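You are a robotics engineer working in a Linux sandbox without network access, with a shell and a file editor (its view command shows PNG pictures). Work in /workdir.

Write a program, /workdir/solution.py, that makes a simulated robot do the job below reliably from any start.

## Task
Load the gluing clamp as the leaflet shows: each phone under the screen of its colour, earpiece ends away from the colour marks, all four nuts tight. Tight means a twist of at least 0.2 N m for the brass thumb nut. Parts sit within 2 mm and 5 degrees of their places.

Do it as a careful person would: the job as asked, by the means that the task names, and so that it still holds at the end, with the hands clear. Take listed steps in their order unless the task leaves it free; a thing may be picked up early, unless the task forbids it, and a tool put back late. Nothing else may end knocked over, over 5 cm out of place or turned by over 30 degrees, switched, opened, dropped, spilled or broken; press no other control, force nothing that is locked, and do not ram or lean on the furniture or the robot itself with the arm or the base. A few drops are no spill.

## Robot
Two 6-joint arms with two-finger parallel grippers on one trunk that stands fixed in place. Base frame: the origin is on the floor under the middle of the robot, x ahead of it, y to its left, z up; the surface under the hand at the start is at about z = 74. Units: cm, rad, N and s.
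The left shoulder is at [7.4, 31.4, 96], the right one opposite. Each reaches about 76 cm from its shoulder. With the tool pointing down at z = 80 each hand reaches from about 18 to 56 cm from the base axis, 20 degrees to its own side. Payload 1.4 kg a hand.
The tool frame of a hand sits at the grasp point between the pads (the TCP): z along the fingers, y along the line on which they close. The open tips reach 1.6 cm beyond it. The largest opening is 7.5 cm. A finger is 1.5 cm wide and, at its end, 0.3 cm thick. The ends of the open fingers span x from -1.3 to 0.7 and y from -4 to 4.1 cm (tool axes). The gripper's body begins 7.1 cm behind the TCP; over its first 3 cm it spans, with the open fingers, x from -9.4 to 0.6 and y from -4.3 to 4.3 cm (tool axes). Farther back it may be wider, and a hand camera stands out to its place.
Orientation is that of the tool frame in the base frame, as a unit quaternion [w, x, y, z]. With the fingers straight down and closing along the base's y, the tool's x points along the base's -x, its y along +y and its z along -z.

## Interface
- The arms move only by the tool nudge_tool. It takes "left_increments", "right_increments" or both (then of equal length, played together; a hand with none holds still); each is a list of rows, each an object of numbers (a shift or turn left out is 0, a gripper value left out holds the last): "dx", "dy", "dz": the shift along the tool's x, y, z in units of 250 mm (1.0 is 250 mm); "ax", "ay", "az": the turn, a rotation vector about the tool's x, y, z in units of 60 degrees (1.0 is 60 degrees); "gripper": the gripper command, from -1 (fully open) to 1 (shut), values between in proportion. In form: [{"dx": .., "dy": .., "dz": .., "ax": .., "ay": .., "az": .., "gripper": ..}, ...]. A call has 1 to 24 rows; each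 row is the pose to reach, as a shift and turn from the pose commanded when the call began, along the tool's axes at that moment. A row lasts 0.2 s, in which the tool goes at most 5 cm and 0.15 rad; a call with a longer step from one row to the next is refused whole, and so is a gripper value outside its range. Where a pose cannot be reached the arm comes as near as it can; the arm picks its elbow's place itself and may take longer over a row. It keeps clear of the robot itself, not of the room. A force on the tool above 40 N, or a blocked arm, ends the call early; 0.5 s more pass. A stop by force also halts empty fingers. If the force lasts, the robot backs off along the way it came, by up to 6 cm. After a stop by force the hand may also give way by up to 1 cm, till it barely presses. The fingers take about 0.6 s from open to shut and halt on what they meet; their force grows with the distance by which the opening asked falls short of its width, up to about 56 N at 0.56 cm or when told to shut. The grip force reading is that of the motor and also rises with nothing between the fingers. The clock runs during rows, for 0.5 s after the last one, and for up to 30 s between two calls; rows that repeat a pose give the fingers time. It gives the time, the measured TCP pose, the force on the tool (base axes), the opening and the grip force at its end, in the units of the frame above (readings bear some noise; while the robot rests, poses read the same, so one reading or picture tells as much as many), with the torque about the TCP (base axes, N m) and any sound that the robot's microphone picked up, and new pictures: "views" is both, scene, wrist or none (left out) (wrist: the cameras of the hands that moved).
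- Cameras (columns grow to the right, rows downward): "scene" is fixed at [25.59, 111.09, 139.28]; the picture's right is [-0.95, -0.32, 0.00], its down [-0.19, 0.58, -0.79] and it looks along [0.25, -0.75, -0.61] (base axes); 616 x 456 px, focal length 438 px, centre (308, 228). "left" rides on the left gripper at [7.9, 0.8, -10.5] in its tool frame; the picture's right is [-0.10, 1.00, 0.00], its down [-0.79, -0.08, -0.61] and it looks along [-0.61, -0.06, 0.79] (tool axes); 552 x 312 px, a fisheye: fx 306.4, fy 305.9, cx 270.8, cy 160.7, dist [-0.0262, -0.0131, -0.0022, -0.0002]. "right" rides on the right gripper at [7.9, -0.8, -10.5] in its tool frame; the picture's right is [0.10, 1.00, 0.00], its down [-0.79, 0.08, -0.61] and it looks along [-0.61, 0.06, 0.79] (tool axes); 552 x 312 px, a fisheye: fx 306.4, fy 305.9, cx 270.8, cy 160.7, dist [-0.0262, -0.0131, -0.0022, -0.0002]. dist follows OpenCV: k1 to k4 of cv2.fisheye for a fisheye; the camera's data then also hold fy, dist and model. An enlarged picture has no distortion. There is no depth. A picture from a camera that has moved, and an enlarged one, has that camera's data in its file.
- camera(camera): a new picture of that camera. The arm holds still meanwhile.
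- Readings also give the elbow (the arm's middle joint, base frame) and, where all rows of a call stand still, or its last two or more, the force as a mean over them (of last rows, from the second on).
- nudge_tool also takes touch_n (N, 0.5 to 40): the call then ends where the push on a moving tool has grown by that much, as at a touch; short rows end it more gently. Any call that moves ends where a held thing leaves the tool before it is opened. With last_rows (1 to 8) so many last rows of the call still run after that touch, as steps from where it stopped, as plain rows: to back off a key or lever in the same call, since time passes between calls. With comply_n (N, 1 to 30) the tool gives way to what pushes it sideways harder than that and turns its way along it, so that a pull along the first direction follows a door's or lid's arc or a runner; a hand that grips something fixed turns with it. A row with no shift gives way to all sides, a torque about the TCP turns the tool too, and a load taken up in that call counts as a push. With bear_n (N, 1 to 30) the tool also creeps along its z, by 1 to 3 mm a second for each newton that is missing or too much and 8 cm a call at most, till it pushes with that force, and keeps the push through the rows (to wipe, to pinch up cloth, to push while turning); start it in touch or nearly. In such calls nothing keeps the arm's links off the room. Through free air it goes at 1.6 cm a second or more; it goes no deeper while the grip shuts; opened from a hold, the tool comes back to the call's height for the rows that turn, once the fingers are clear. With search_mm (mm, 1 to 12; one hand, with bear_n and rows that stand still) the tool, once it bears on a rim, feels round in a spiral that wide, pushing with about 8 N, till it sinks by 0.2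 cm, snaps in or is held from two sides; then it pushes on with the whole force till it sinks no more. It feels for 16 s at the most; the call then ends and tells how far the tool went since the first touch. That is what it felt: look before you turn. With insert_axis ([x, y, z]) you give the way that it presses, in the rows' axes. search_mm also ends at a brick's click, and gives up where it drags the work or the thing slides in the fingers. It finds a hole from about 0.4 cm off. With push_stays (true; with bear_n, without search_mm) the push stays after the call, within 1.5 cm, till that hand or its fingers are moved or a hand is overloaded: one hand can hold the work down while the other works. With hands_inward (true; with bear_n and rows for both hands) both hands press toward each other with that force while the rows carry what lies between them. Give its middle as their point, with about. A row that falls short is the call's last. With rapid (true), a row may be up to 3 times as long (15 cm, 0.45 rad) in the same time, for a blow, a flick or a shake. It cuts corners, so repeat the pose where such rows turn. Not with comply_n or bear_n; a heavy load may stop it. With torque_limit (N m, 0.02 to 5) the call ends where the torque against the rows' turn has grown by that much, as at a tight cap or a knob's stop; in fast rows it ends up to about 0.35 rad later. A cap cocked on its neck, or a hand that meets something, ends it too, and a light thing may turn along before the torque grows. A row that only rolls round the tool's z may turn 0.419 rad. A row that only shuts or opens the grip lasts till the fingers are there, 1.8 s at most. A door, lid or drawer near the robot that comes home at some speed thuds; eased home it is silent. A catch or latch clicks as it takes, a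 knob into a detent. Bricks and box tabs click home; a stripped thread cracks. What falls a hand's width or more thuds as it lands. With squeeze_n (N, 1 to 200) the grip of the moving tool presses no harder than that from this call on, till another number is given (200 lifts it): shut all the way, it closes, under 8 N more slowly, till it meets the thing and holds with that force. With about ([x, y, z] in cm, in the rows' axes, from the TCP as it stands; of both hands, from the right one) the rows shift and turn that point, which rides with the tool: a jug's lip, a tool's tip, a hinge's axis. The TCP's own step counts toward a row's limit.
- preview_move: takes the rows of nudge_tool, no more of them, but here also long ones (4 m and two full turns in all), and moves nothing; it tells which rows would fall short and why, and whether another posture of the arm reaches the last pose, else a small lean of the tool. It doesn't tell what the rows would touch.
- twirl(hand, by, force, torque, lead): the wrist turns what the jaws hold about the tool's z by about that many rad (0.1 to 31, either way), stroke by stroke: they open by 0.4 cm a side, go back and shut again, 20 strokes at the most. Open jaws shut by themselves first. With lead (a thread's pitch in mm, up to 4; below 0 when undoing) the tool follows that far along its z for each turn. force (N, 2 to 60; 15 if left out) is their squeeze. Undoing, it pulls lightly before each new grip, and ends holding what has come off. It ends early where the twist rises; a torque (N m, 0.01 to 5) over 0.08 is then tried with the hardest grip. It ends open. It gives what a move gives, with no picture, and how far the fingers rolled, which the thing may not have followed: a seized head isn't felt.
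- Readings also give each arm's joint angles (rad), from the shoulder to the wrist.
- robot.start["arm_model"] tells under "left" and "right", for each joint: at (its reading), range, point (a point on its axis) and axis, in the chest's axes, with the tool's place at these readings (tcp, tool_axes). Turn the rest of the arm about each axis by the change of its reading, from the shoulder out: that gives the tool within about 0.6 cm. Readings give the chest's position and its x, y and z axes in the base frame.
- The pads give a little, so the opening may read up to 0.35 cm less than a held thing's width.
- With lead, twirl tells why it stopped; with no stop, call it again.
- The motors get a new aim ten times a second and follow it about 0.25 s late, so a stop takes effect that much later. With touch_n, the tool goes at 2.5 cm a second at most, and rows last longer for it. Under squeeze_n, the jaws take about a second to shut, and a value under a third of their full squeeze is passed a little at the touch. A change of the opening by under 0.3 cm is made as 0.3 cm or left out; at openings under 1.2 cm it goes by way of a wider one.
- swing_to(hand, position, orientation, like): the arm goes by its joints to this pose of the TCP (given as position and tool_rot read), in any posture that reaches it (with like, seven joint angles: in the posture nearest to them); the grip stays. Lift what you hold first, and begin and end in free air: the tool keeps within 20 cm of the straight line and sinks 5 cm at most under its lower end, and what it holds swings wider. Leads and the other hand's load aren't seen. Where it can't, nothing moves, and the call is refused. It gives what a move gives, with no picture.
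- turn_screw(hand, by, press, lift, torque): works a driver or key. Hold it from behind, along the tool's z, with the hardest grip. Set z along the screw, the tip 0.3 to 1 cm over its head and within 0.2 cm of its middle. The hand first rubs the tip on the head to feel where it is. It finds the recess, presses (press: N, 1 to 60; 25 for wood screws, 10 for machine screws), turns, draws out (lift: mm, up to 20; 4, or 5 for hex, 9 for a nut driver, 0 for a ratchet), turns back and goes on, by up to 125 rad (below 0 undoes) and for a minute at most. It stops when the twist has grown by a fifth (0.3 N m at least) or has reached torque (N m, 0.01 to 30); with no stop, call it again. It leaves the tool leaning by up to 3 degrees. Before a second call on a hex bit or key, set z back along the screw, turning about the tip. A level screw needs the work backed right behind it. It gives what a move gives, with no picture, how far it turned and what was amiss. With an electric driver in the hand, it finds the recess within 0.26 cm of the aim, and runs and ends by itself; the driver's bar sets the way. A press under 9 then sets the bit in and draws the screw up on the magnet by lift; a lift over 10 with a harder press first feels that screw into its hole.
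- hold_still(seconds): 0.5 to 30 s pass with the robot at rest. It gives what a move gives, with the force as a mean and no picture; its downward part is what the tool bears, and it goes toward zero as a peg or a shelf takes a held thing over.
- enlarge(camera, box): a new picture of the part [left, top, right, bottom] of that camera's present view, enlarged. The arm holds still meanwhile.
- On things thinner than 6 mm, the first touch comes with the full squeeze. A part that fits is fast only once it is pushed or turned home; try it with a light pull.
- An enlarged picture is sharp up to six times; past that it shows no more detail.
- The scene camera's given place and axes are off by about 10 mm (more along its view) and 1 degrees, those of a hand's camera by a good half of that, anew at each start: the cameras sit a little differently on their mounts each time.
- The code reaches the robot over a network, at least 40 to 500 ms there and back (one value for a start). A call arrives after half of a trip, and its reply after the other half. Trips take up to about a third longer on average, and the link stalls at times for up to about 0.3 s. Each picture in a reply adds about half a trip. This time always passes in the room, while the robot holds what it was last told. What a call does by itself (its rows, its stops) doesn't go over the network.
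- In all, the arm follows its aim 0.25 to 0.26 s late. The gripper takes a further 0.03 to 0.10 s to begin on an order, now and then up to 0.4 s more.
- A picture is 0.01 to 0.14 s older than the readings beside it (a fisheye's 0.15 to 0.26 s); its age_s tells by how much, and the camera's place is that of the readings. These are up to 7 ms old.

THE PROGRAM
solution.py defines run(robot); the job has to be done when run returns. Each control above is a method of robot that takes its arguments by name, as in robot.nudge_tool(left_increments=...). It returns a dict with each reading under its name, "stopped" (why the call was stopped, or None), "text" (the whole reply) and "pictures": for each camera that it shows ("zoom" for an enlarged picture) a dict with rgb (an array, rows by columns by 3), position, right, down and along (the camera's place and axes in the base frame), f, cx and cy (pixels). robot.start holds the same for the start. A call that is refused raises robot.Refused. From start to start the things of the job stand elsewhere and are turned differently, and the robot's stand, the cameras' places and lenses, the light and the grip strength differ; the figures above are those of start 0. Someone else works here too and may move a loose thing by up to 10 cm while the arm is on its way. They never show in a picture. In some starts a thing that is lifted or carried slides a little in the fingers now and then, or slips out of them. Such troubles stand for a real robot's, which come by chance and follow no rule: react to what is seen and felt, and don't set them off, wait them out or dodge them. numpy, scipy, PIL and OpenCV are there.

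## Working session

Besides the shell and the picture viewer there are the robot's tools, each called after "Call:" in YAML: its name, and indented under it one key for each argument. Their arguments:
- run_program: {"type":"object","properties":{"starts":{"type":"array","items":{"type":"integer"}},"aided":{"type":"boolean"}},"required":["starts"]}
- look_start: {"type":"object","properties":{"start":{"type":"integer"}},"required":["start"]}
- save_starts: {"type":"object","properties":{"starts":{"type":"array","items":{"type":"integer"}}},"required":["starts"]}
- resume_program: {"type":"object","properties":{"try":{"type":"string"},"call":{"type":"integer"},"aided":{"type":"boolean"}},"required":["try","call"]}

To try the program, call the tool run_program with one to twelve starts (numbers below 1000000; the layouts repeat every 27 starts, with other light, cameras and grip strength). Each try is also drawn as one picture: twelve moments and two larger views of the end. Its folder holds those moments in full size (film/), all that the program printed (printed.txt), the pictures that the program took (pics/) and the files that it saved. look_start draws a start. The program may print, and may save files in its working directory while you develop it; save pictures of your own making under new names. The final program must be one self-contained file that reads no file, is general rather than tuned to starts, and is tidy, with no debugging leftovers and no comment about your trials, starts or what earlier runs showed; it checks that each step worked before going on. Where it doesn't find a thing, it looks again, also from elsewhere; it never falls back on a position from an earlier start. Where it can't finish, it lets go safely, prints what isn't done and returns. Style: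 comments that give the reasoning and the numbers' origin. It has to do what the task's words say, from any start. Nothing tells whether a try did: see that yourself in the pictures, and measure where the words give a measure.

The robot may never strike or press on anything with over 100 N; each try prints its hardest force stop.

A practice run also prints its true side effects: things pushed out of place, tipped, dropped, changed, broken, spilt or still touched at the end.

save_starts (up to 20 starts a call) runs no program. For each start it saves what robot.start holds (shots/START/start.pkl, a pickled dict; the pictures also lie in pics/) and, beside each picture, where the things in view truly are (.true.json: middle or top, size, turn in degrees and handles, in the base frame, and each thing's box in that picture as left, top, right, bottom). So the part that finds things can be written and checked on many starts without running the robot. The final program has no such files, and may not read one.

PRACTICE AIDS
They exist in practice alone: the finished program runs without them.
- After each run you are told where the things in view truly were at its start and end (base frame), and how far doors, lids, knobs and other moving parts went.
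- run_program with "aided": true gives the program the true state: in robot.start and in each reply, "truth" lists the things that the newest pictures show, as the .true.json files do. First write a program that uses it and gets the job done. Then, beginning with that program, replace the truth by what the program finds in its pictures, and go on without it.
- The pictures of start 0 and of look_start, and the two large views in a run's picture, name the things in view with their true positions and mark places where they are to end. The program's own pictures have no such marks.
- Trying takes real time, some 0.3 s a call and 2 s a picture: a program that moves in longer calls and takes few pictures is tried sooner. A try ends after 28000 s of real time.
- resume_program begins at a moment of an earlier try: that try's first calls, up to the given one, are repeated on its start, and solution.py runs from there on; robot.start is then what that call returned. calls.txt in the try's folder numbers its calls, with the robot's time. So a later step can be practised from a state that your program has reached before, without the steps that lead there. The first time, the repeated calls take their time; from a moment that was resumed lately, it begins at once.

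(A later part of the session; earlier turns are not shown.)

```bash
cd /workdir; cat src/10_geom.py src/20_shapes.py
```

```text
from contextlib import suppress
from functools import lru_cache

import cv2
import numpy as np
from scipy.optimize import least_squares
from scipy.spatial import ConvexHull
from scipy.spatial.transform import Rotation

DEG = np.pi / 180
UP = np.array([0.0, 0.0, 1.0])


# ---------------------------------------------------------------- geometry

def rot(vector):
    return cv2.Rodrigues(np.array(vector, float))[0]


def rotvec(R):
    return Rotation.from_matrix(R).as_rotvec()


def pose(p=(0, 0, 0), R=np.eye(3)):
    T = np.eye(4)
    T[:3, :3], T[:3, 3] = R, p
    return T


def shift(x=0.0, y=0.0, z=0.0):
    return pose((x, y, z))


def turn(x=0.0, y=0.0, z=0.0):
    return pose(R=rot((x, y, z)))


def flat(x, y, z, yaw=0.0):
    return pose((x, y, z), rot((0, 0, yaw)))


def inv(T):
    return pose(-T[:3, :3].T @ T[:3, 3], T[:3, :3].T)


def apply(T, points):
    return np.asarray(points, float) @ T[:3, :3].T + T[:3, 3]


def gap(A, B):
    """Shift and rotation vector that take pose A to pose B, in the axes both are given in."""
    return np.r_[B[:3, 3] - A[:3, 3], rotvec(B[:3, :3] @ A[:3, :3].T)]


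def moved(T, d):
    return pose(T[:3, 3] + d[:3], rot(d[3:]) @ T[:3, :3])


def heading(T):
    return np.arctan2(T[1, 0], T[0, 0])


def slope(T):
    return np.arccos(np.clip(T[2, 2], -1, 1))


def wrap(angle, period=2 * np.pi):
    return (angle + period / 2) % period - period / 2


def norm(v):
    return np.linalg.norm(v, axis=-1)


def unit(v):
    return v / np.maximum(norm(v), 1e-12)[..., None]


def ramp(x, zero, one):
    return np.clip((x - zero) / (one - zero), 0, 1)


def grid(u0, u1, v0, v1, step):
    """Cell centres that fill a rectangle."""
    u, v = [np.linspace(a, b, 2 * max(1, round(abs(b - a) / step)) + 1)[1::2] for a, b in ((u0, u1), (v0, v1))]
    return np.stack(np.meshgrid(u, v), -1).reshape(-1, 2)


def frame(a, b, width, step):
    """Points in a band of that width outside the rectangle of half sides a and b."""
    sides = [grid(-a, a, b, b + width, step), grid(a, a + width, -b, b, step)]
    return np.vstack(sides + [-s for s in sides])


def circle(radius, n=24, centre=(0, 0)):
    t = np.arange(n) * 2 * np.pi / n
    return radius * np.c_[np.cos(t), np.sin(t)] + centre


def prism(outline, z0, z1):
    return [(u, v, z) for u, v in outline for z in (z0, z1)]


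CORNERS = [(su, sv) for su in (-1, 1) for sv in (-1, 1)]


def rounded(a, b, r=0.0):
    arc = np.linspace(0, np.pi / 2, 4 if r else 1)
    return [(su * (a - r + r * np.cos(t)), sv * (b - r + r * np.sin(t))) for su, sv in CORNERS for t in arc]


class Solid:
    """A convex body: it has an outline, and it hides what lies behind it."""

    def __init__(self, vertices, tint=None, room=np.inf):
        self.vertices, self.tint, self.room = np.array(vertices, float), tint, room
        hull = ConvexHull(self.vertices)
        self.faces = hull.equations
        self.planes = np.unique(self.faces.round(6), axis=0)
        self.edges = np.array([(tri[k - 1], tri[k - 2], f, other[k])
                               for f, (tri, other) in enumerate(zip(hull.simplices, hull.neighbors))
                               for k in range(3)
                               if other[k] > f and self.faces[f, :3] @ self.faces[other[k], :3] < 1 - 1e-6])

    def outline(self, eye):
        """Ends and outward directions of the edges between faces turned to and from the eye."""
        front = self.faces[:, :3] @ eye + self.faces[:, 3] > 0
        a, b, f, g = self.edges[front[self.edges[:, 2]] != front[self.edges[:, 3]]].T
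        return self.vertices[a], self.vertices[b], self.faces[f, :3] + self.faces[g, :3]

    def creases(self, eye):
        """The same for the square edges between two faces that are both turned to the eye."""
        front = self.faces[:, :3] @ eye + self.faces[:, 3] > 0.5
        f, g = self.edges[:, 2:].T
        a, b, f, g = self.edges[front[f] & front[g] & ((self.faces[f] * self.faces[g])[:, :3].sum(1) < 0.1)].T
        return self.vertices[a], self.vertices[b], self.faces[f, :3] - self.faces[g, :3]

    def hides(self, eye, points, margin, far=1.0):
        """Whether the sight lines to the points, up to `far` times their length, pass through."""
        start = self.planes[:, :3] @ eye + self.planes[:, 3] - margin
        rate = (points - eye) @ self.planes[:, :3].T
        t = -start / np.where(np.abs(rate) < 1e-9, 1e-9, rate)
        return np.where(rate < 0, t, 0).max(1).clip(0) < np.minimum(np.where(rate < 0, 99, t).min(1), far)

    def clearance(self, points):
        """A lower bound of each point's distance; below 0 inside."""
        return (points @ self.planes[:, :3].T + self.planes[:, 3]).max(1)


# ---------------------------------------------------------------- the parts

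class Shape:
    """What a thing looks like. Its origin is the middle of its top face, u runs along it, w up."""

    def __init__(self, name, half, thick, period=2 * np.pi):
        self.name, self.half, self.thick, self.period = name, np.array(half), thick, period
        self.kind = name.split()[-1]
        # Height of the top face over the table as laid out: the mat is 0.4 thick, a screen's stand 0.85.
        self.top = thick + (1.25 if self.kind == 'screen' else 0.4)
        self.solids, self.lines, self.patches = [], [], []
        a, b = half
        skin = circle(a, 16) if period == 0 else np.vstack([frame(a - 0.1, b - 0.1, 0.2, 0.5), grid(-a, a, -b, b, 1.0)])
        self.skin = np.c_[skin, np.zeros(len(skin))]

    def solid(self, vertices, tint=None, room=np.inf):
        """`room` is how far an edge is from the next one that it could be taken for."""
        self.solids.append(Solid(vertices, tint, room))

    def line(self, a, b, outward, tint, room=np.inf):
        """A printed edge, with more of the tint on its inner side."""
        self.lines.append((np.array(a, float), np.array(b, float), np.array(outward, float), tint, room))

    def rectangle(self, u0, u1, v0, v1, tint, room=np.inf, trim=0.1, w=0.02):
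        for u, out in ((u0, -1), (u1, 1)):
            self.line((u, v0 + trim, w), (u, v1 - trim, w), (out, 0, 0), tint, room)
        for v, out in ((v0, -1), (v1, 1)):
            self.line((u0 + trim, v, w), (u1 - trim, v, w), (0, out, 0), tint, room)

    def ring(self, centre, radius, tint, room=np.inf, w=0.0):
        for d in circle(1, 12):
            middle, side = np.r_[centre + radius * d, w], 0.24 * radius * np.array([-d[1], d[0], 0])
            self.line(middle - side, middle + side, (*d, 0), tint, room)

    def patch(self, colour, weight, points):
        """Points that show the colour class, or with a weight below 0 do not."""
        self.patches.append((colour, weight, np.c_[points, np.zeros(len(points))]))

    def edge_points(self, eye, step, blur):
        """Points along the edges that the eye sees, with direction, outward direction and tint."""
        edges = [(*line[:4], -1) for line in self.lines if line[4] > blur]
        for i, solid in enumerate(self.solids):
            if solid.tint and solid.room > blur:
                edges += [(*edge, solid.tint, i) for edge in zip(*solid.outline(eye))]
        if self.kind in ('pad', 'platen') and blur < 0.2:
            edges += [(*edge, 'any', 0) for edge in zip(*self.solids[0].creases(eye))]
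        a, b, out, tint, owner = map(np.array, zip(*edges))
        count = np.floor(norm(b - a) / step + 0.7).astype(int)
        e = np.repeat(np.arange(len(a)), count)
        t = (np.arange(len(e)) - np.repeat(np.cumsum(count) - count, count) + 0.5) / count[e]
        points, keep = a[e] + t[:, None] * (b - a)[e], np.ones(len(e), bool)
        # An outline in front of another solid of the same thing has no contrast, so it goes too.
        far = np.where(owner[e] < 0, 0.985, 9.0)
        for i, solid in enumerate(self.solids):
            keep &= ~solid.hides(eye, points, 0.02, far) | (owner[e] == i)
        e = e[keep]
        return points[keep], unit(b - a)[e], out[e], tint[e]


# All sizes below are in cm and were measured in enlarged pictures of the parts.
COLOURS = ('white', 'gold', 'blue')
PHONE_HALF = {'white': (5.8, 2.8), 'gold': (6.2, 2.95), 'blue': (6.6, 3.1)}
NEST_V = {'white': 8.4, 'gold': 0.0, 'blue': -8.4}
STUD_U, STUD_V, STUD_TOP = 3.6, 13.3, 5.1
FACE = 0.35  # tool x of the fingers' side that faces the camera; the tip ends 1.3 behind it
RIM_TINT = {'white': 'light', 'gold': 'gold', 'blue': 'blue'}


def own_colour(shape, colour, points, weight):
    for other, cast in (('gold', 'warm'), ('blue', 'cool')):
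        shape.patch(cast, weight if other == colour else -0.6 * weight, points)


def make_phone(colour):
    """u points to the earpiece end, which has the large board with the white chip."""
    a, b = PHONE_HALF[colour]
    shape = Shape(colour + ' phone', (a, b), 0.62)
    shape.solid(prism(rounded(a, b), -0.62, 0), RIM_TINT[colour], 0.25)
    lip = [(0, 0), (0.15, 0), (0.08, 0.22), (0, 0.22)]
    for su, sv in CORNERS:
        shape.solid([(su * (a - d), sv * (b - s), z) for d, z in lip for s in (0, 1.73)], RIM_TINT[colour], 0.12)
        shape.solid([(su * (a - s), sv * (b - d), z) for d, z in lip for s in (0, 1.73)], RIM_TINT[colour], 0.12)
    # The print scales with the phone: battery, flex strip, large board, small board and chip.
    battery, strip, large, small, chip = np.array([
        (-0.694, 0.387, -0.370, 0.773), (-0.755, 0.425, -0.701, -0.479), (0.464, 0.869, -0.775, 0.774),
        (-0.888, -0.760, -0.739, 0.738), (0.539, 0.795, 0.087, 0.669)]) * (a, a, b, b)
    for box, tint in ((battery, 'dark'), (strip, 'gold'), (large, 'dark'), (small, 'dark'), (chip, 'light')):
        shape.rectangle(*box, tint)
    for inset, tint in ((0.242, 'dark'), (0.436, 'light')):
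        shape.rectangle(inset - a, a - inset, inset - b, b - inset, tint, 0.19, 0.2)
    shape.patch('black', 1.0, grid(*battery, 0.3))
    shape.patch('black', -0.4, grid(*chip, 0.3))
    shape.patch('black', -0.3, grid(*strip, 0.3))
    shape.patch('black', -0.3, frame(a + 0.2, b + 0.2, 0.5, 0.3))
    shape.patch('gold', 1.0, grid(*strip, 0.3))
    shape.patch('gold', -1.0, grid(*battery, 0.3))
    own_colour(shape, colour, frame(a - 0.2, b - 0.2, 0.16, 0.3), 0.8)
    return shape


def make_screen(colour):
    """u points to the earpiece slot; the other end has the round button."""
    a, b = np.array(PHONE_HALF[colour]) - 0.2
    shape = Shape(colour + ' screen', (a, b), 0.3)
    shape.solid(prism(rounded(a, b), -0.3, 0), 'any', 0.27)
    display = (-0.7445 * a, 0.778 * a, -0.899 * b, 0.899 * b)
    shape.rectangle(*display, 'dark')
    shape.rectangle(0.873 * a, 0.899 * a, -0.24 * b, 0.24 * b, 'dark', 0.3, 0.03)
    shape.ring((-0.879 * a, 0), 0.165 * b, 'any', 0.3, 0.02)
    bezel = np.vstack([grid(s * 0.8 * a, s * 0.98 * a, -0.95 * b, 0.95 * b, 0.3) for s in (-1, 1)])
    shape.patch('black', 1.0, grid(*display, 0.3))
    shape.patch('black', -0.7, bezel)
    shape.patch('black', -0.3, frame(a, b, 0.5, 0.3))
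    own_colour(shape, colour, bezel, 0.7)
    shape.patch('mat', -0.5, bezel)
    return shape


def make_slab(name, a, b, thick, corner, colour, tint):
    shape = Shape(name, (a, b), thick, np.pi)
    shape.solid(prism(rounded(a, b, corner), -thick, 0), tint)
    shape.patch(colour, 0.5, grid(-a, a, -b, b, 0.3))
    shape.patch(colour, 0.5, frame(a - 0.8, b - 0.8, 0.6, 0.3))
    shape.patch(colour, -1.0, frame(a + 0.3, b + 0.3, 0.7, 0.3))
    return shape


def make_pad(width=5.2):
    """In a grip the foam narrows, along its whole length, to the fingers' opening."""
    return make_slab('pad', 5.6, width / 2, 0.8, 0.4, 'orange', 'orange')


def make_bar():
    shape = make_slab('bar', 14.5, 1.1, 1.0, 0.25, 'red', 'red')
    for end in (-1, 1):
        shape.ring((end * STUD_V, 0), 0.475, 'any', 0.4)
        shape.patch('red', -0.3, grid(end * 14.9, end * 15.9, -1.1, 1.1, 0.3))
        shape.patch('red', 0.3, grid(end * 11.5, end * 14.3, -0.9, 0.9, 0.3))
    return shape


def make_nut():
    shape = Shape('nut', (1.3, 1.3), 1.4, 0)
    shape.solid(prism(circle(1.3), -0.9, 0), 'brass')
    shape.solid(prism(circle(0.8), -1.4, -0.9))
    shape.ring((0, 0), 0.42, 'any', 0.4)
    shape.patch('brass', 1.0, np.vstack([circle(r) for r in (0.65, 0.9, 1.15)]))
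    shape.patch('brass', -1.0, np.vstack([circle(r) for r in (2.0, 2.3)]))
    return shape


def make_bed():
    """u points away from the colour marks."""
    shape = Shape('bed', (8.25, 14.5), 1.4)
    shape.rectangle(-8.25, 8.25, -14.5, 14.5, 'steel', 0.6, 0.8, 0)
    stop = [(0, 0), (0.5, 0), (0.5, 0.4), (0.15, 0.4), (0, 0.25)]
    stops, around = [], []
    for colour, v in NEST_V.items():
        a, b = np.array(PHONE_HALF[colour]) + 0.04
        for su, sv in CORNERS:
            shape.solid([(su * (a + d), v + sv * (b + s), z) for d, z in stop for s in (-1.3, 0.5)], 'dark')
            shape.solid([(su * (a + s), v + sv * (b + d), z) for d, z in stop for s in (-1.3, 0)], 'dark')
            stops += [(su * (a + 0.25), v + sv * (b - s)) for s in (-0.25, 0.2, 0.6, 1.0)]
            stops += [(su * (a - s), v + sv * (b + 0.25)) for s in (0.2, 0.6, 1.0)]
            around += [(su * (a + 0.3), v + sv * (b - 2.0)), (su * (a - 2.1), v + sv * (b + 0.7))]
        shape.rectangle(-8.1, -7.5, v - 1.4, v + 1.4, RIM_TINT[colour], trim=0.05, w=0)
        if colour != 'white':
            shape.patch(colour, 0.3, grid(-8.0, -7.6, v - 1.2, v + 1.2, 0.3))
            shape.patch(colour, -0.3, grid(7.6, 8.0, v - 1.2, v + 1.2, 0.3))
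    for su, sv in CORNERS:
        centre = (su * STUD_U, sv * STUD_V)
        shape.solid(prism(circle(0.4, 24, centre), 0, STUD_TOP - 0.24)
                    + [(*p, STUD_TOP) for p in circle(0.23, 24, centre)], 'any')
        shape.skin = np.vstack([shape.skin] + [(*p, w) for p in circle(0.4, 8, centre) for w in (1, 2, 3, 4, STUD_TOP)])
    shape.skin = np.vstack([shape.skin, np.c_[stops, np.full(len(stops), 0.4)]])
    shape.patch('dim', 1.0, stops)
    shape.patch('dim', -1.0, around)
    shape.patch('mat', -0.4, frame(7.0, 12.8, 1.0, 0.5))
    shape.patch('mat', 0.4, grid(-10.5, -9.0, -14, 14, 0.5))
    return shape


def make_fingers(opening):
    """Both fingers in the tool frame: bodies that hide and collide, and the outline of the tips."""
    shape = Shape('fingers', (0, 0), 0)
    for side in (-1, 1):
        def at(x, y, z):
            return np.array((FACE + x, side * (opening / 2 + y), z))
        near, outer, far = at(0, 0, 1.6), at(0, 0.283, 1.6), at(-1.29, -0.02, 1.45)
        for a, b, out in ((near, outer, (0, 0, 1)), (near, far, (0, -side, 0)),
                          (far, at(-3.9, 0.11, -1.5), (0, -side, 0)), (outer, at(0, 0.6, -0.2), (0, side, 0))):
            shape.line(a + 0.08 * (b - a), b - 0.08 * (b - a), out, 'dark')
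    return shape


@lru_cache(64)
def finger_bodies(opening):
    tip = [(0, 0, 1.6), (0, 0.3, 1.6), (-1.3, 0, 1.5), (-1.3, 0.3, 1.5)]
    neck = [(0, 0, -0.5), (0, 0.7, -0.5), (-3.1, 0, -0.5), (-3.1, 0.5, -0.5)]
    root = [(0, 0, -7), (0, 3.3, -7), (-8.7, 0, -7), (-8.7, 1.5, -7)]
    bodies = [Solid([(FACE + x, side * (opening / 2 + y), z) for x, y, z in part])
              for side in (-1, 1) for part in (tip + neck, neck + root)]
    return bodies + [Solid(prism([(0.6, -9), (0.6, 9), (-9.4, -9), (-9.4, 9)], -12, -6.3))]


CAMERA_BODY = Solid(prism([(x, y) for x in (6.5, 12) for y in (-2.5, 2.5)], -14, -9))
PHONE = {colour: make_phone(colour) for colour in COLOURS}
SCREEN = {colour: make_screen(colour) for colour in COLOURS}
PLATEN = make_slab('platen', 5.7, 2.75, 0.8, 0.27, 'black', 'black')
PAD, BAR, NUT, BED = make_pad(), make_bar(), make_nut(), make_bed()
STAND = prism(grid(-4, 4, -1.8, 1.8, 0.6), -0.3, -0.7)  # points of a screen's stand, in the screen's frame
COUNT = {**dict.fromkeys([*PHONE.values(), *SCREEN.values()], 1), PAD: 3, PLATEN: 3, BAR: 2, NUT: 4}
```

```bash
cd /workdir; cat src/30_vision.py src/40_kin.py
```

```text
# ---------------------------------------------------------------- seeing

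def luminance(c):
    return c @ np.array([0.3, 0.5, 0.2], np.float32)


# How much of a tint a colour has; an edge of that tint has more of it inside than outside.
TINTS = {
    'dark': lambda c: -luminance(c),
    'light': luminance,
    'black': lambda c: 0.5 * c.min(-1) - 1.5 * c.max(-1),
    'blue': lambda c: c[..., 2] - c[..., 0],
    'gold': lambda c: c[..., 0] - c[..., 2],
    'red': lambda c: c[..., 0] - c[..., 1],
    'orange': lambda c: np.minimum(c[..., 0] - c[..., 1], 3 * (c[..., 1] - c[..., 2])),
    'steel': lambda c: 2 * (c[..., 2] - c[..., 1]) + 0.5 * np.minimum(c[..., 1] - c[..., 0], 0),
    'brass': lambda c: np.minimum(c[..., 0], c[..., 1]) * 1.5 - c[..., 2] * 1.2,
}


def mat_colour(pictures):
    """The mat is the greenest of the large, bright, pale areas; it serves as the white balance."""
    c = np.vstack([p.rgb[::3, ::3].reshape(-1, 3) for p in pictures]).astype(float) + 1
    c = c[(c[:, 1] > 80) & (c.min(1) > 0.65 * c.max(1))]
    green = c[:, 1] / c[:, ::2].max(1)
    low, high = np.percentile(green, (70, 95))
    return np.median(c[(green >= low) & (green <= high)], axis=0)


def colour_classes(rgb, mat):
    """Soft memberships, 0 to 1, by hue, saturation and brightness beside the mat's."""
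    balanced = (rgb * (np.array([0.89, 1.0, 0.89]) / mat)).astype(np.float32)
    hue, sat, value = cv2.split(cv2.cvtColor(balanced, cv2.COLOR_RGB2HSV))

    def hues(low, high, soft=5):
        return ramp(np.abs(wrap(hue - (low + high) / 2, 360)), (high - low + soft) / 2, (high - low - soft) / 2)
    lit = ramp(value, 0.12, 0.22)
    # Blur thins a phone's rim, but leaves it a cast of over 0.11 where it is gold or blue.
    cast = (balanced[..., 2] - balanced[..., 0]) / (balanced[..., 2] + balanced[..., 0] + 0.02)
    return {
        'warm': ramp(cast, -0.04, -0.1),
        'cool': ramp(cast, 0.05, 0.11),
        'black': ramp(value, 0.52, 0.34) * ramp(sat * value, 0.24, 0.14),
        'dim': ramp(value / cv2.blur(value, (21, 21)).clip(0.05), 0.9, 0.65),
        'mat': ramp(balanced[..., 1] / balanced[..., ::2].mean(2).clip(0.01), 1.04, 1.09) * ramp(sat, 0.45, 0.3) * lit,
        'red': hues(-25, 5) * ramp(sat, 0.2, 0.35) * lit,
        'orange': hues(6, 25) * ramp(sat, 0.4, 0.55) * lit,
        'gold': hues(21, 60) * ramp(sat, 0.22, 0.38) * lit,
        'blue': hues(195, 245) * ramp(sat, 0.35, 0.5) * lit,
        'brass': np.maximum(hues(30, 72) * ramp(sat, 0.25, 0.4) * lit, ramp(value, 1.35, 1.5)),
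    }


class Sighting:
    """A fitted pose with its covariance, and the share and number of edge points that agree."""

    def __init__(self, T, spread, share=0.0, count=0):
        self.T, self.spread, self.share, self.count = T, spread, share, count
        self.colour = self.cover = self.merit = 0.0


class Picture:
    """A hand camera's picture. T is the camera's pose; `hand` lists (solid, pose) in the way."""

    def __init__(self, data, T=np.eye(4), mat=None, hand=()):
        self.rgb, self.T, self.mat, self.hand = np.asarray(data['rgb']), T, mat, list(hand)
        self.f = np.array([data['f'], data.get('fy') or data['f']], float)
        self.centre = np.array([data['cx'], data['cy']], float)
        self.lens = np.r_[data['dist'][::-1], 1] if data.get('model') == 'fisheye' else None
        self.smooth = cv2.GaussianBlur(self.rgb.astype(np.float32), (0, 0), 0.7)

    def pixel(self, points):
        X = apply(inv(self.T), points)
        if self.lens is None:
            return X[..., :2] / np.maximum(X[..., 2:], 1e-3) * self.f + self.centre
        r = np.maximum(norm(X[..., :2]), 1e-9)
        angle = np.minimum(np.arctan2(r, X[..., 2]), 1.4)
        return X[..., :2] * (angle * np.polyval(self.lens, angle ** 2) / r)[..., None] * self.f + self.centre

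    def ray(self, pixels):
        d = (pixels - self.centre) / self.f
        if self.lens is not None:
            angle = r = np.maximum(norm(d), 1e-9)
            for _ in range(10):
                angle = r / np.polyval(self.lens, angle ** 2)
            d = d * (np.tan(angle) / r)[..., None]
        return unit(np.c_[d, np.ones(len(d))]) @ self.T[:3, :3].T

    def ground(self, pixel, z):
        eye, ray = self.T[:3, 3], self.ray(np.array([pixel], float))[0]
        return eye + ray * (z - eye[2]) / min(ray[2], -0.3)

    def colours(self, pixels):
        """Pixel i covers i to i + 1 in the cameras' data, hence the half."""
        at = (pixels - 0.5).astype(np.float32)
        return cv2.remap(self.smooth, at[..., 0], at[..., 1], cv2.INTER_CUBIC, borderMode=cv2.BORDER_REPLICATE)

    def shows(self, points, others=()):
        pixels = self.pixel(points)
        seen = (pixels > 3).all(1) & (pixels < np.array(self.rgb.shape[1::-1]) - 4).all(1)
        for bodies, margin in ((self.hand, 0.15), (others, 0.06)):
            for solid, T in bodies:
                back = inv(T)
                seen[seen] = ~solid.hides(apply(back, self.T[:3, 3]), apply(back, points[seen]), margin, 0.99)
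        return seen

    def edges(self, shape, T, reach, others):
        """For each model edge point, the sight line to the best edge within `reach` rad across it."""
        eye = self.T[:3, 3]
        distance = norm(T[:3, 3] - eye)
        step = np.clip(min(6 * distance / self.f[0], 0.1 * shape.half[0]), 0.08, 0.3)
        blur = distance * max(3 / self.f[0], 1.5 * reach)
        points, along, out, tint = shape.edge_points(apply(inv(T), eye), step, blur)
        seen = self.shows(apply(T, points), others)
        if seen.sum() < 8:
            return None
        points, along, out, tint = points[seen], along[seen], out[seen], tint[seen]
        X, d = apply(T, points), along @ T[:3, :3].T
        across = unit(np.cross(X - eye, d))
        across *= np.sign((across * (out @ T[:3, :3].T)).sum(1))[:, None]
        at = self.pixel(X)
        tangent = unit(self.pixel(X + 1e-3 * d) - at)
        normal = tangent[:, ::-1] * (-1, 1)
        gain = ((self.pixel(X + 1e-4 * norm(X - eye)[:, None] * across) - at) * normal).sum(1) / 1e-4
        normal *= np.sign(gain)[:, None]
        width = np.clip(reach * np.median(np.abs(gain)), 2, 45)
        offsets = np.arange(-int(width) - 3, int(width) + 4.0)
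        profile = np.mean([self.colours((at + s * tangent)[:, None] + offsets[:, None] * normal[:, None])
                           for s in (-1.2, 0, 1.2)], axis=0)
        change = norm(profile[:, 2:] - profile[:, :-2])
        contrast = change.copy()
        for name in set(tint) - {'any'}:
            amount = TINTS[name](profile[tint == name])
            contrast[tint == name] = amount[:, :-2] - amount[:, 2:]
        contrast, middle, offsets = contrast[:, 1:-1], change[:, 1:-1], offsets[2:-2]
        # An edge is a peak of colour change with the right sense, above the grain of 4 grey levels.
        peak = (middle >= change[:, :-2]) & (middle > change[:, 2:]) & (contrast > np.maximum(4, 0.2 * middle))
        merit = peak * np.sqrt(np.abs(contrast)) * np.exp(-0.5 * (offsets / width) ** 2)
        i, j = np.arange(len(at)), merit.argmax(1)
        a, b, c = change[i, j], change[i, j + 1], change[i, j + 2]
        offset = offsets[j] + np.clip(0.5 * (a - c) / np.minimum(a - 2 * b + c, -1e-6), -0.5, 0.5)
        weight = (merit[i, j] > 0) * np.clip(contrast[i, j] / 15, 0, 1)
        return points, along, self.ray(at + offset[:, None] * normal), np.abs(gain), weight

    def colour_score(self, shape, T, others):
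        """Agreement of the patches with their colour classes, -1 to 1, and the share of them in view."""
        total, weights, cover = 0.0, 1e-9, []
        for colour, weight, points in shape.patches:
            points = apply(T, points)
            seen = self.shows(points, others)
            cover.append(seen.mean())
            if seen.any() and colour != 'dim':
                member = colour_classes(self.colours(self.pixel(points[seen])[None]), self.mat)[colour]
                total += weight * seen.mean() * (2 * member.mean() - 1)
                weights += abs(weight) * seen.mean()
        return total / weights, np.mean(cover)

    def sight(self, shape, T, reach, trust, others=()):
        found = fit([self], shape, T, reach, trust, others)
        found.colour, found.cover = self.colour_score(shape, found.T, others)
        found.merit = (found.share + found.colour) / 2
        return found

    def candidates(self, shape, plane, radius, most, others=(), yaws=None):
        """Poses in a plane where the shape's colour patches match best, best first."""
        cell, size = 0.3, norm(shape.half) + 1.7
        k, n = int(size / cell) + 1, int((radius + size) / cell) + 1
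        axis = np.arange(-n, n + 1) * cell
        points = apply(plane, np.stack(np.meshgrid(axis, axis, 0), -1).reshape(-1, 3))
        seen = self.shows(points, others).reshape(len(axis), -1)
        classes = colour_classes(self.colours(self.pixel(points).reshape(len(axis), -1, 2)), self.mat)
        maps = {colour: ((2 * classes[colour] - 1) * seen).astype(np.float32) for colour, _, _ in shape.patches}
        if yaws is None:
            # Steps that move the far corner by about 0.6 cm.
            yaws = np.linspace(0, shape.period, int(shape.period * size / 0.7) + 1, endpoint=False)
        scores = np.zeros((len(yaws), 2 * (n - k) + 1, 2 * (n - k) + 1), np.float32)
        for score, yaw in zip(scores, yaws):
            kernels = {colour: np.zeros((2 * k + 1, 2 * k + 1), np.float32) for colour in maps}
            for colour, weight, spots in shape.patches:
                column, row = (np.round(apply(turn(z=yaw), spots)[:, :2] / cell).astype(int) + k).T
                np.add.at(kernels[colour], (row, column), weight / len(spots))
            for colour in maps:
                score += cv2.matchTemplate(maps[colour], kernels[colour], cv2.TM_CCORR)
        best, which = scores.max(0) / sum(abs(w) for _, w, _ in shape.patches), scores.argmax(0)
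        found = []
        while len(found) < most and best.max() > 0.3:
            row, column = map(int, np.unravel_index(best.argmax(), best.shape))
            found.append(plane @ flat(axis[column + k], axis[row + k], 0, yaws[which[row, column]]))
            cv2.circle(best, (column, row), int(min(2.5, 1.6 * shape.half.min()) / cell), -1, -1)
        return found


def fit(pictures, shape, T, reach, trust, others=()):
    """Moves the pose T till the shape's edges lie on those in the pictures.

    `reach` is how far off they may be at first, in cm. `trust` is the guess's spread: sideways and
    in height in cm, in slope and in heading in rad.
    """
    guess, prior = T, np.diag(np.repeat(trust, (2, 1, 2, 1)) ** -2.0)
    angle = reach / norm(T[:3, 3] - pictures[0].T[:3, 3])
    while True:
        found = [(p, p.edges(shape, T, angle, others)) for p in pictures]
        found = [(np.tile(p.T[:3, 3], (len(e[0]), 1)), *e) for p, e in found if e]
        if not found:
            return Sighting(guess, np.linalg.inv(prior))
        eye, points, along, rays, gain, weight = map(np.concatenate, zip(*found))
        for i in range(6):
            X = apply(T, points)
            normal = unit(np.cross(rays, along @ T[:3, :3].T)) * (gain / norm(X - eye))[:, None]
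            error = (normal * (X - eye)).sum(1)
            J = np.c_[normal, np.cross(X - T[:3, 3], normal)]
            # Points that disagree lose their say as the limit, in pixels, shrinks.
            limit = np.maximum(0.6 * 0.7 ** i * angle * gain, 0.6)
            w = weight / (1 + (error / limit) ** 2) ** 2 / (2 * limit) ** 2
            spread = np.linalg.inv(J.T @ (J * w[:, None]) + prior)
            T = moved(T, -spread @ (J.T @ (w * error) + prior @ gap(guess, T)))
        if angle < 0.005:
            good = (weight > 0) & (np.abs(error) < np.maximum(1.0, 0.025 * gain / norm(X - eye)))
            return Sighting(T, spread, good.mean(), good.sum())
        angle /= 2


# ---------------------------------------------------------------- the arms

def camera_pose(data):
    return pose(data['position'], rot(rotvec(np.array([data['right'], data['down'], data['along']]).T)))


class Chain:
    """An arm's kinematics: a swivel, three pitch joints in one plane, a wrist yaw and a roll."""

    def __init__(self, start, side):
        model = start['arm_model'][side]
        self.used = [i for i, axis in enumerate(model['axis']) if norm(np.array(axis)) > 0.5]
        # One arm counts its swivel, wrist yaw and roll the other way round.
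        mirror = -np.sign(model['axis'][0][2])
        self.sense = np.array([mirror, 1, 1, 1, mirror, mirror])
        q, points = self.angles(model['at']), np.array(model['point'])[self.used] + start['chest position']
        self.low, self.high = np.sort([self.angles(end) for end in np.array(model['range']).T], axis=0)
        self.base = points[0] * (1, 1, 0)
        R = self.axes(q)
        # The wrist centre is where the roll axis meets that of the wrist yaw.
        points[4] = points[5] + R[:, 2] * ((points[4] - points[5]) @ R[:, 2])
        plane = apply(turn(z=q[0]), points[1:5] - self.base) @ (1j, 0, 1)
        # In the arm's plane, as complex numbers (up + i outward), each link at pitch 0.
        self.shoulder, self.links = plane[0], np.diff(plane) / np.exp(1j * np.cumsum(q[1:4]))
        self.hand = (np.array(model['tcp']) + start['chest position'] - points[4]) @ R * (1, 0, 1)

    def angles(self, reading):
        middle = np.array([0, 0, 0, 0, np.pi / 2, 0])
        return middle + self.sense * (np.array(reading)[self.used] - middle)

    @staticmethod
    def axes(q):
        return rot((0, 0, -q[0])) @ rot((0, q[1:4].sum(), 0)) @ rot((np.pi / 2 - q[4], 0, 0)) @ rot((0, 0, -q[5]))

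    def pivots(self, q):
        return self.shoulder + np.r_[0, np.cumsum(self.links * np.exp(1j * np.cumsum(q[1:4])))]

    def forward(self, q):
        wrist, R = self.pivots(q)[-1], self.axes(q)
        return pose(self.base + (wrist.imag * np.cos(q[0]), -wrist.imag * np.sin(q[0]), wrist.real) + R @ self.hand, R)

    def inverse(self, T):
        """The joint angles with the elbow up; too far a pose gives a straight elbow."""
        x, y, z = T[:3, 3] - T[:3, :3] @ self.hand - self.base
        swivel = -np.arctan2(y, x)
        R = rot((0, 0, swivel)) @ T[:3, :3]
        pitch = np.pi + np.arctan2(-R[0, 2], -R[2, 2])
        yaw, roll = np.pi / 2 + np.arcsin(R[1, 2]), -np.arctan2(R[1, 0], R[1, 1])
        span = z + 1j * np.hypot(x, y) - self.shoulder - self.links[2] * np.exp(1j * pitch)
        a, b = np.abs(self.links[:2])
        bend = np.arccos(np.clip((abs(span) ** 2 - a * a - b * b) / (2 * a * b), -1, 1))
        elbow = bend - np.angle(self.links[1] / self.links[0])
        shoulder = np.angle(span / (self.links[0] + self.links[1] * np.exp(1j * elbow)))
        return np.array([swivel, shoulder, elbow, pitch - shoulder - elbow, yaw, roll])

    def jacobian(self, q):
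        T = self.forward(q)
        return np.array([gap(T, self.forward(q + d)) for d in 1e-4 * np.eye(6)]).T / 1e-4
```

```bash
cd /workdir; cat src/50_arm.py
```

```text
class Trouble(Exception):
    """A step did not work out."""


def tool_axes(yaw, tilt=0.0, lean=0.0):
    """Fingers down, the camera looking along `yaw`; `tilt` swings the tips that way, `lean` to its left."""
    return turn(z=yaw) @ turn(y=-tilt) @ turn(x=lean) @ turn(y=np.pi)


class Arm:
    """Commands an arm in joint space, since its friction and its errors are those of the joints."""

    # Measured friction, in degrees of command: a sliding joint trails by LAG, and a resting one
    # begins to move under a pulse of one row of KICK. Both are corrected as the arm is used.
    LAG = np.array([0.35, 1.5, 1.1, 0.8, 0.6, 0.8]) * DEG
    KICK = np.array([1.2, 3.2, 1.6, 1.2, 1.25, 1.3]) * DEG

    def __init__(self, robot, side):
        self.robot, self.side, self.chain = robot, side, Chain(robot.start, side)
        self.lag, self.kick = np.array([self.LAG] * 2), np.array([self.KICK] * 2)
        self.errors, self.aim, self.mat = np.zeros(15), None, None
        self.take(robot.start)
        # The mount as the robot takes it to be, and as measured against the fingers.
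        self.mount = self.given_mount = inv(self.T) @ camera_pose(robot.start['pictures'][side])

    def take(self, reply):
        """The readings of the angles are good to 0.0006 rad; those of the position, to 0.01 cm, refine them."""
        self.reply, self.opening = reply, reply[self.side + '_opening']
        q, (w, x, y, z) = self.chain.angles(reply[self.side + '_joint angles']), reply[self.side + '_tool_rot']
        read = pose(reply[self.side + '_position'], Rotation.from_quat((x, y, z, w)).as_matrix())
        weights = np.repeat((0.0006 / 0.01, 1), 3)
        J, miss = self.chain.jacobian(q) * weights[:, None], gap(self.chain.forward(q), read) * weights
        self.q = q + np.linalg.solve(J.T @ J + np.eye(6), J.T @ miss)

    # The readings' errors: an offset at each joint, sag at the three pitch joints that grows with
    # the hand's distance from them, and a small turn and shift of the hand.
    def bend(self, q, errors):
        out = self.chain.pivots(q).imag
        return errors[:6] + np.r_[0, errors[6:9] * (out[3] - out[:3]) / 30, 0, 0]

    def true(self, q, errors=None):
        errors = self.errors if errors is None else errors
        return self.chain.forward(q + self.bend(q, errors)) @ pose(errors[12:], rot(errors[9:12]))

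    def solve(self, T):
        q = self.chain.inverse(T @ inv(pose(self.errors[12:], rot(self.errors[9:12]))))
        return q - self.bend(q - self.errors[:6], self.errors)

    @property
    def T(self):
        return self.true(self.q)

    def slack(self, q):
        """How far the joints are from their ends, less room to command past the friction, in rad.

        The elbow keeps a bend of 0.3 rad, which costs only 0.6 cm of reach.
        """
        straight = -np.angle(self.chain.links[1] / self.chain.links[0])
        return min((q - self.chain.low).min() - 0.04, (self.chain.high - q).min() - 0.04, q[2] - straight - 0.3)

    def reaches(self, T):
        return self.slack(self.solve(T)) > 0

    def within_reach(self, T):
        """The pose, drawn toward the arm's base as far as it has to be."""
        inward = unit((self.chain.base - T[:3, 3]) * (1, 1, 0))
        return next((P for P in (shift(*d * inward) @ T for d in np.arange(0, 20, 0.5)) if self.reaches(P)), T)

    def polar(self, azimuth, radius, z, yaw=0, tilt=0):
        """A pose about the arm's base; angles are in degrees, toward the robot's middle."""
        inward = -np.sign(self.chain.base[1]) * DEG
        return (pose(self.chain.base) @ turn(z=inward * azimuth) @ shift(radius, 0, z)
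                @ tool_axes(inward * yaw, tilt * DEG))

    def bearing(self, point):
        x, y = (point - self.chain.base)[:2]
        return np.arctan2(y, x)

    def view(self, point, distance, yaw, tilt=0.0):
        """A pose that shows the point in the free part of the picture, 0.2 rad above the fingertips."""
        axes = tool_axes(yaw, tilt)
        return self.within_reach(pose(point) @ axes @ pose(-apply(self.mount, distance * unit(np.array([0, -0.2, 1])))))

    def sync(self):
        """Rows count from the commanded pose, which is unknown after a stop; this sets it anew."""
        T = self.chain.forward(self.q)
        self.aim, (x, y, z, w) = self.q, Rotation.from_matrix(T[:3, :3]).as_quat()
        with suppress(self.robot.Refused):
            self.take(self.robot.swing_to(hand=self.side, position=T[:3, 3].tolist(), orientation=[w, x, y, z]))

    def row(self, aim):
        step = inv(self.chain.forward(self.aim)) @ self.chain.forward(aim)
        values = np.r_[step[:3, 3] / 25, rotvec(step[:3, :3]) / (60 * DEG)].tolist()
        return dict(zip(('dx', 'dy', 'dz', 'ax', 'ay', 'az'), values))

    def play(self, aims, opening=None, **options):
        """One row for each set of joint angles, or more where a step would be too long."""
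        if self.aim is None:
            self.sync()
        steps = [self.aim]
        for aim in np.clip(aims, self.chain.low + 0.005, self.chain.high - 0.005):
            d = gap(self.chain.forward(steps[-1]), self.chain.forward(aim))
            steps += list(np.linspace(steps[-1], aim, int(max(norm(d[:3]) / 4.5, norm(d[3:]) / 0.14)) + 2)[1:])
        jaws = {} if opening is None else {'gripper': float(np.clip(1 - opening / 3.75, -1, 1))}
        for first in range(1, len(steps), 24):
            part = steps[first:first + 24]
            rows = [{**self.row(aim), **jaws} for aim in part]
            self.take(self.robot.nudge_tool(**{self.side + '_increments': rows}, **options))
            fault = self.reply['stopped'] or [text for key, text in self.reply.items() if 'out of reach' in key]
            self.aim = None if fault else part[-1]
            if fault:
                raise Trouble(f'the {self.side} arm stopped: {fault}')

    def path(self, a, b, speed):
        """Rows from a to b: the TCP goes straight, eased at both ends, and turns as the joints would."""
        A, B = self.true(a), self.true(b)
        swing = np.abs(b - a)
        n = int(1.5 * max(norm(B[:3, 3] - A[:3, 3]) / speed, norm(swing[[0, 4, 5]]) / 0.14,
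                          abs((b - a)[1:4].sum()) / 0.14)) + 2
        rows = []
        for t in (1 - np.cos(np.pi * np.arange(1, n) / n)) / 2:
            T = self.true(a + t * (b - a))
            q = self.solve(pose(A[:3, 3] + t * (B - A)[:3, 3], T[:3, :3]))
            rows.append(q if self.slack(q) > -0.1 else a + t * (b - a))
        return rows + [b]

    def lead(self, rows):
        """Adds the lag to each joint in the sense in which it last turned; also gives the last senses."""
        aims, mark, sense = [], self.q, np.zeros(6)
        for q in rows:
            turned = np.abs(q - mark) > 0.1 * DEG
            sense, mark = np.where(turned, np.sign(q - mark), sense), np.where(turned, q, mark)
            aims.append(q + sense * self.lag[(sense > 0).astype(int), range(6)])
        return aims, sense

    def rows_through(self, goals, speed):
        rows = [self.q]
        for goal in goals:
            q = self.solve(goal)
            if self.slack(q) < -0.12:
                raise Trouble(f'the {self.side} arm does not reach {goal[:3, 3].round(1)}')
            rows += self.path(rows[-1], q, speed)
        return rows[1:]

    def follow(self, rows, **options):
        """Runs through the joint angles and comes to rest."""
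        track = np.array([self.q, *rows])
        aims, sense = self.lead(rows)
        self.play(aims + aims[-1:] * 2, **options)
        # A joint that ends on a long turn in one sense shows its lag in that sense.
        for j in np.flatnonzero(sense * (track[-1] - track[-4:][0]) > 2 * DEG):
            self.lag[int(sense[j] > 0), j] += 0.25 * np.clip(sense[j] * (track[-1] - self.q)[j], -0.5 * DEG, 0.5 * DEG)

    def go(self, *goals, speed=4.0, **options):
        """Moves through the poses at up to `speed` cm a row."""
        rows = self.rows_through(goals, speed)
        try:
            self.follow(rows, **options)
        except Trouble:
            # A row on the way that fell short of the robot's own body does no harm if the goal is reached.
            if self.reply['stopped']:
                raise
            self.follow(self.rows_through(goals[-1:], speed), **options)
        note('go', self.side, rows[-1], 'miss', (self.q - rows[-1]) / DEG, gap(goals[-1], self.T)[:3])  # dev

    def pulse(self, turns):
        """Turns joints by less than their friction: a pulse moves one by about half its excess."""
        before, sense = self.q, np.sign(turns)
        which = (sense > 0).astype(int), range(6)
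        self.play([before + sense * self.kick[which] + turns / 0.55, before, before])
        short = sense * (turns - (self.q - before))
        stuck = sense * (self.q - before) < 0.04 * DEG
        self.kick[which] += np.where(stuck & (sense != 0), 0.12 * DEG, np.clip(0.6 * short, -0.15 * DEG, 0.1 * DEG))
        note('pulse', turns / DEG, (self.q - before) / DEG)  # dev

    def turns_to(self, held, goal):
        """Turns of the shoulder and the wrist that give a frame on the tool the goal's place and heading."""
        T, joints, turns = self.T @ held, [1, 3, 4, 5], np.zeros(6)
        J = np.array([gap(T, self.true(self.q + d) @ held) for d in 1e-4 * np.eye(6)[joints]]).T / 1e-4
        turns[joints] = np.linalg.solve(J[[0, 1, 2, 5]], gap(T, goal)[[0, 1, 2, 5]])
        return turns

    def trim(self, held, goal, within):
        """Sets the wrist so that the shoulder alone will land the frame `within` cm of the goal.

        Tells whether the wrist had to move.
        """
        target = self.q + self.turns_to(held, goal)
        for count in range(5):
            # The levers, in cm, by which the wrist's joints move the ends of a part.
            turns = (target - self.q) * (np.abs(target - self.q) * (0, 0, 0, 30, 24, 12) > within)
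            if not turns.any():
                break
            self.pulse(turns.clip(-3 * DEG, 3 * DEG))
        return count > 0

    def lower(self, depth):
        """Sinks by the shoulder alone, a little past the depth: the soft arm then presses with 1 to 3 N."""
        drop = self.T[2, 3] - self.true(self.q + (0, 0.01, 0, 0, 0, 0))[2, 3]
        # From rest, the shoulder needs 0.8 degrees more than its lag to set off.
        push = np.eye(6)[1] * (max(0.01 * depth / drop + 0.3 * DEG, 0.9 * DEG) + self.lag[1, 1])
        before = self.T  # dev
        self.play(self.q + np.outer((0.5, 0.7, 0.85, 1, 1, 1), push))
        note('lower', depth, push[1] / DEG, gap(before, self.T), self.reply[self.side + '_ft_force'])  # dev

    def allows(self, T):
        """Whether the robot, which keeps clear of itself, has a posture for the pose."""
        if self.aim is None:
            self.sync()
        reply = self.robot.preview_move(**{self.side + '_increments': [self.row(self.solve(T))]})
        return 'no clear posture' not in reply['text']

    def relax(self):
        """Takes back the lead, so that the arm neither presses nor springs when a load goes."""
        self.play([self.q])

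    def grip(self, opening, squeeze=200):
        self.play([self.q if self.aim is None else self.aim], opening, squeeze_n=squeeze)

    def look(self, box=None):
        if box is None:
            reply, name = self.robot.camera(camera=self.side), self.side
        else:
            reply, name = self.robot.enlarge(camera=self.side, box=[int(v) for v in box]), 'zoom'
        picture = Picture(reply['pictures'][name])
        picture.arm, picture.q, picture.opening = self, self.q, self.opening
        picture.n = LOG and LOG.n  # dev
        return self.locate(picture)

    def settle_in(self, pictures):
        """Takes the white balance from the mat, and the camera's place from the fingers in its view."""
        self.mat, fingers = mat_colour(pictures), make_fingers(self.opening)
        for picture in pictures:
            picture.T, picture.hand = self.given_mount, []
        found = max((fit(pictures, fingers, shift(x, y), 0.4, (0.5, 0.5, 0.008, 0.008))
                     for x, y in grid(-0.9, 0.9, -0.9, 0.9, 0.45)), key=lambda s: s.share)
        note('fingers', self.side, found.share, gap(np.eye(4), found.T))  # dev
        if found.share > 0.5:
            self.mount = inv(found.T) @ self.given_mount

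    def locate(self, picture):
        """Gives a picture its camera's pose by the errors as now known."""
        T = self.true(picture.q)
        picture.T, picture.mat = T @ self.mount, self.mat
        picture.hand = [(body, T) for body in finger_bodies(picture.opening)]
        return picture
```

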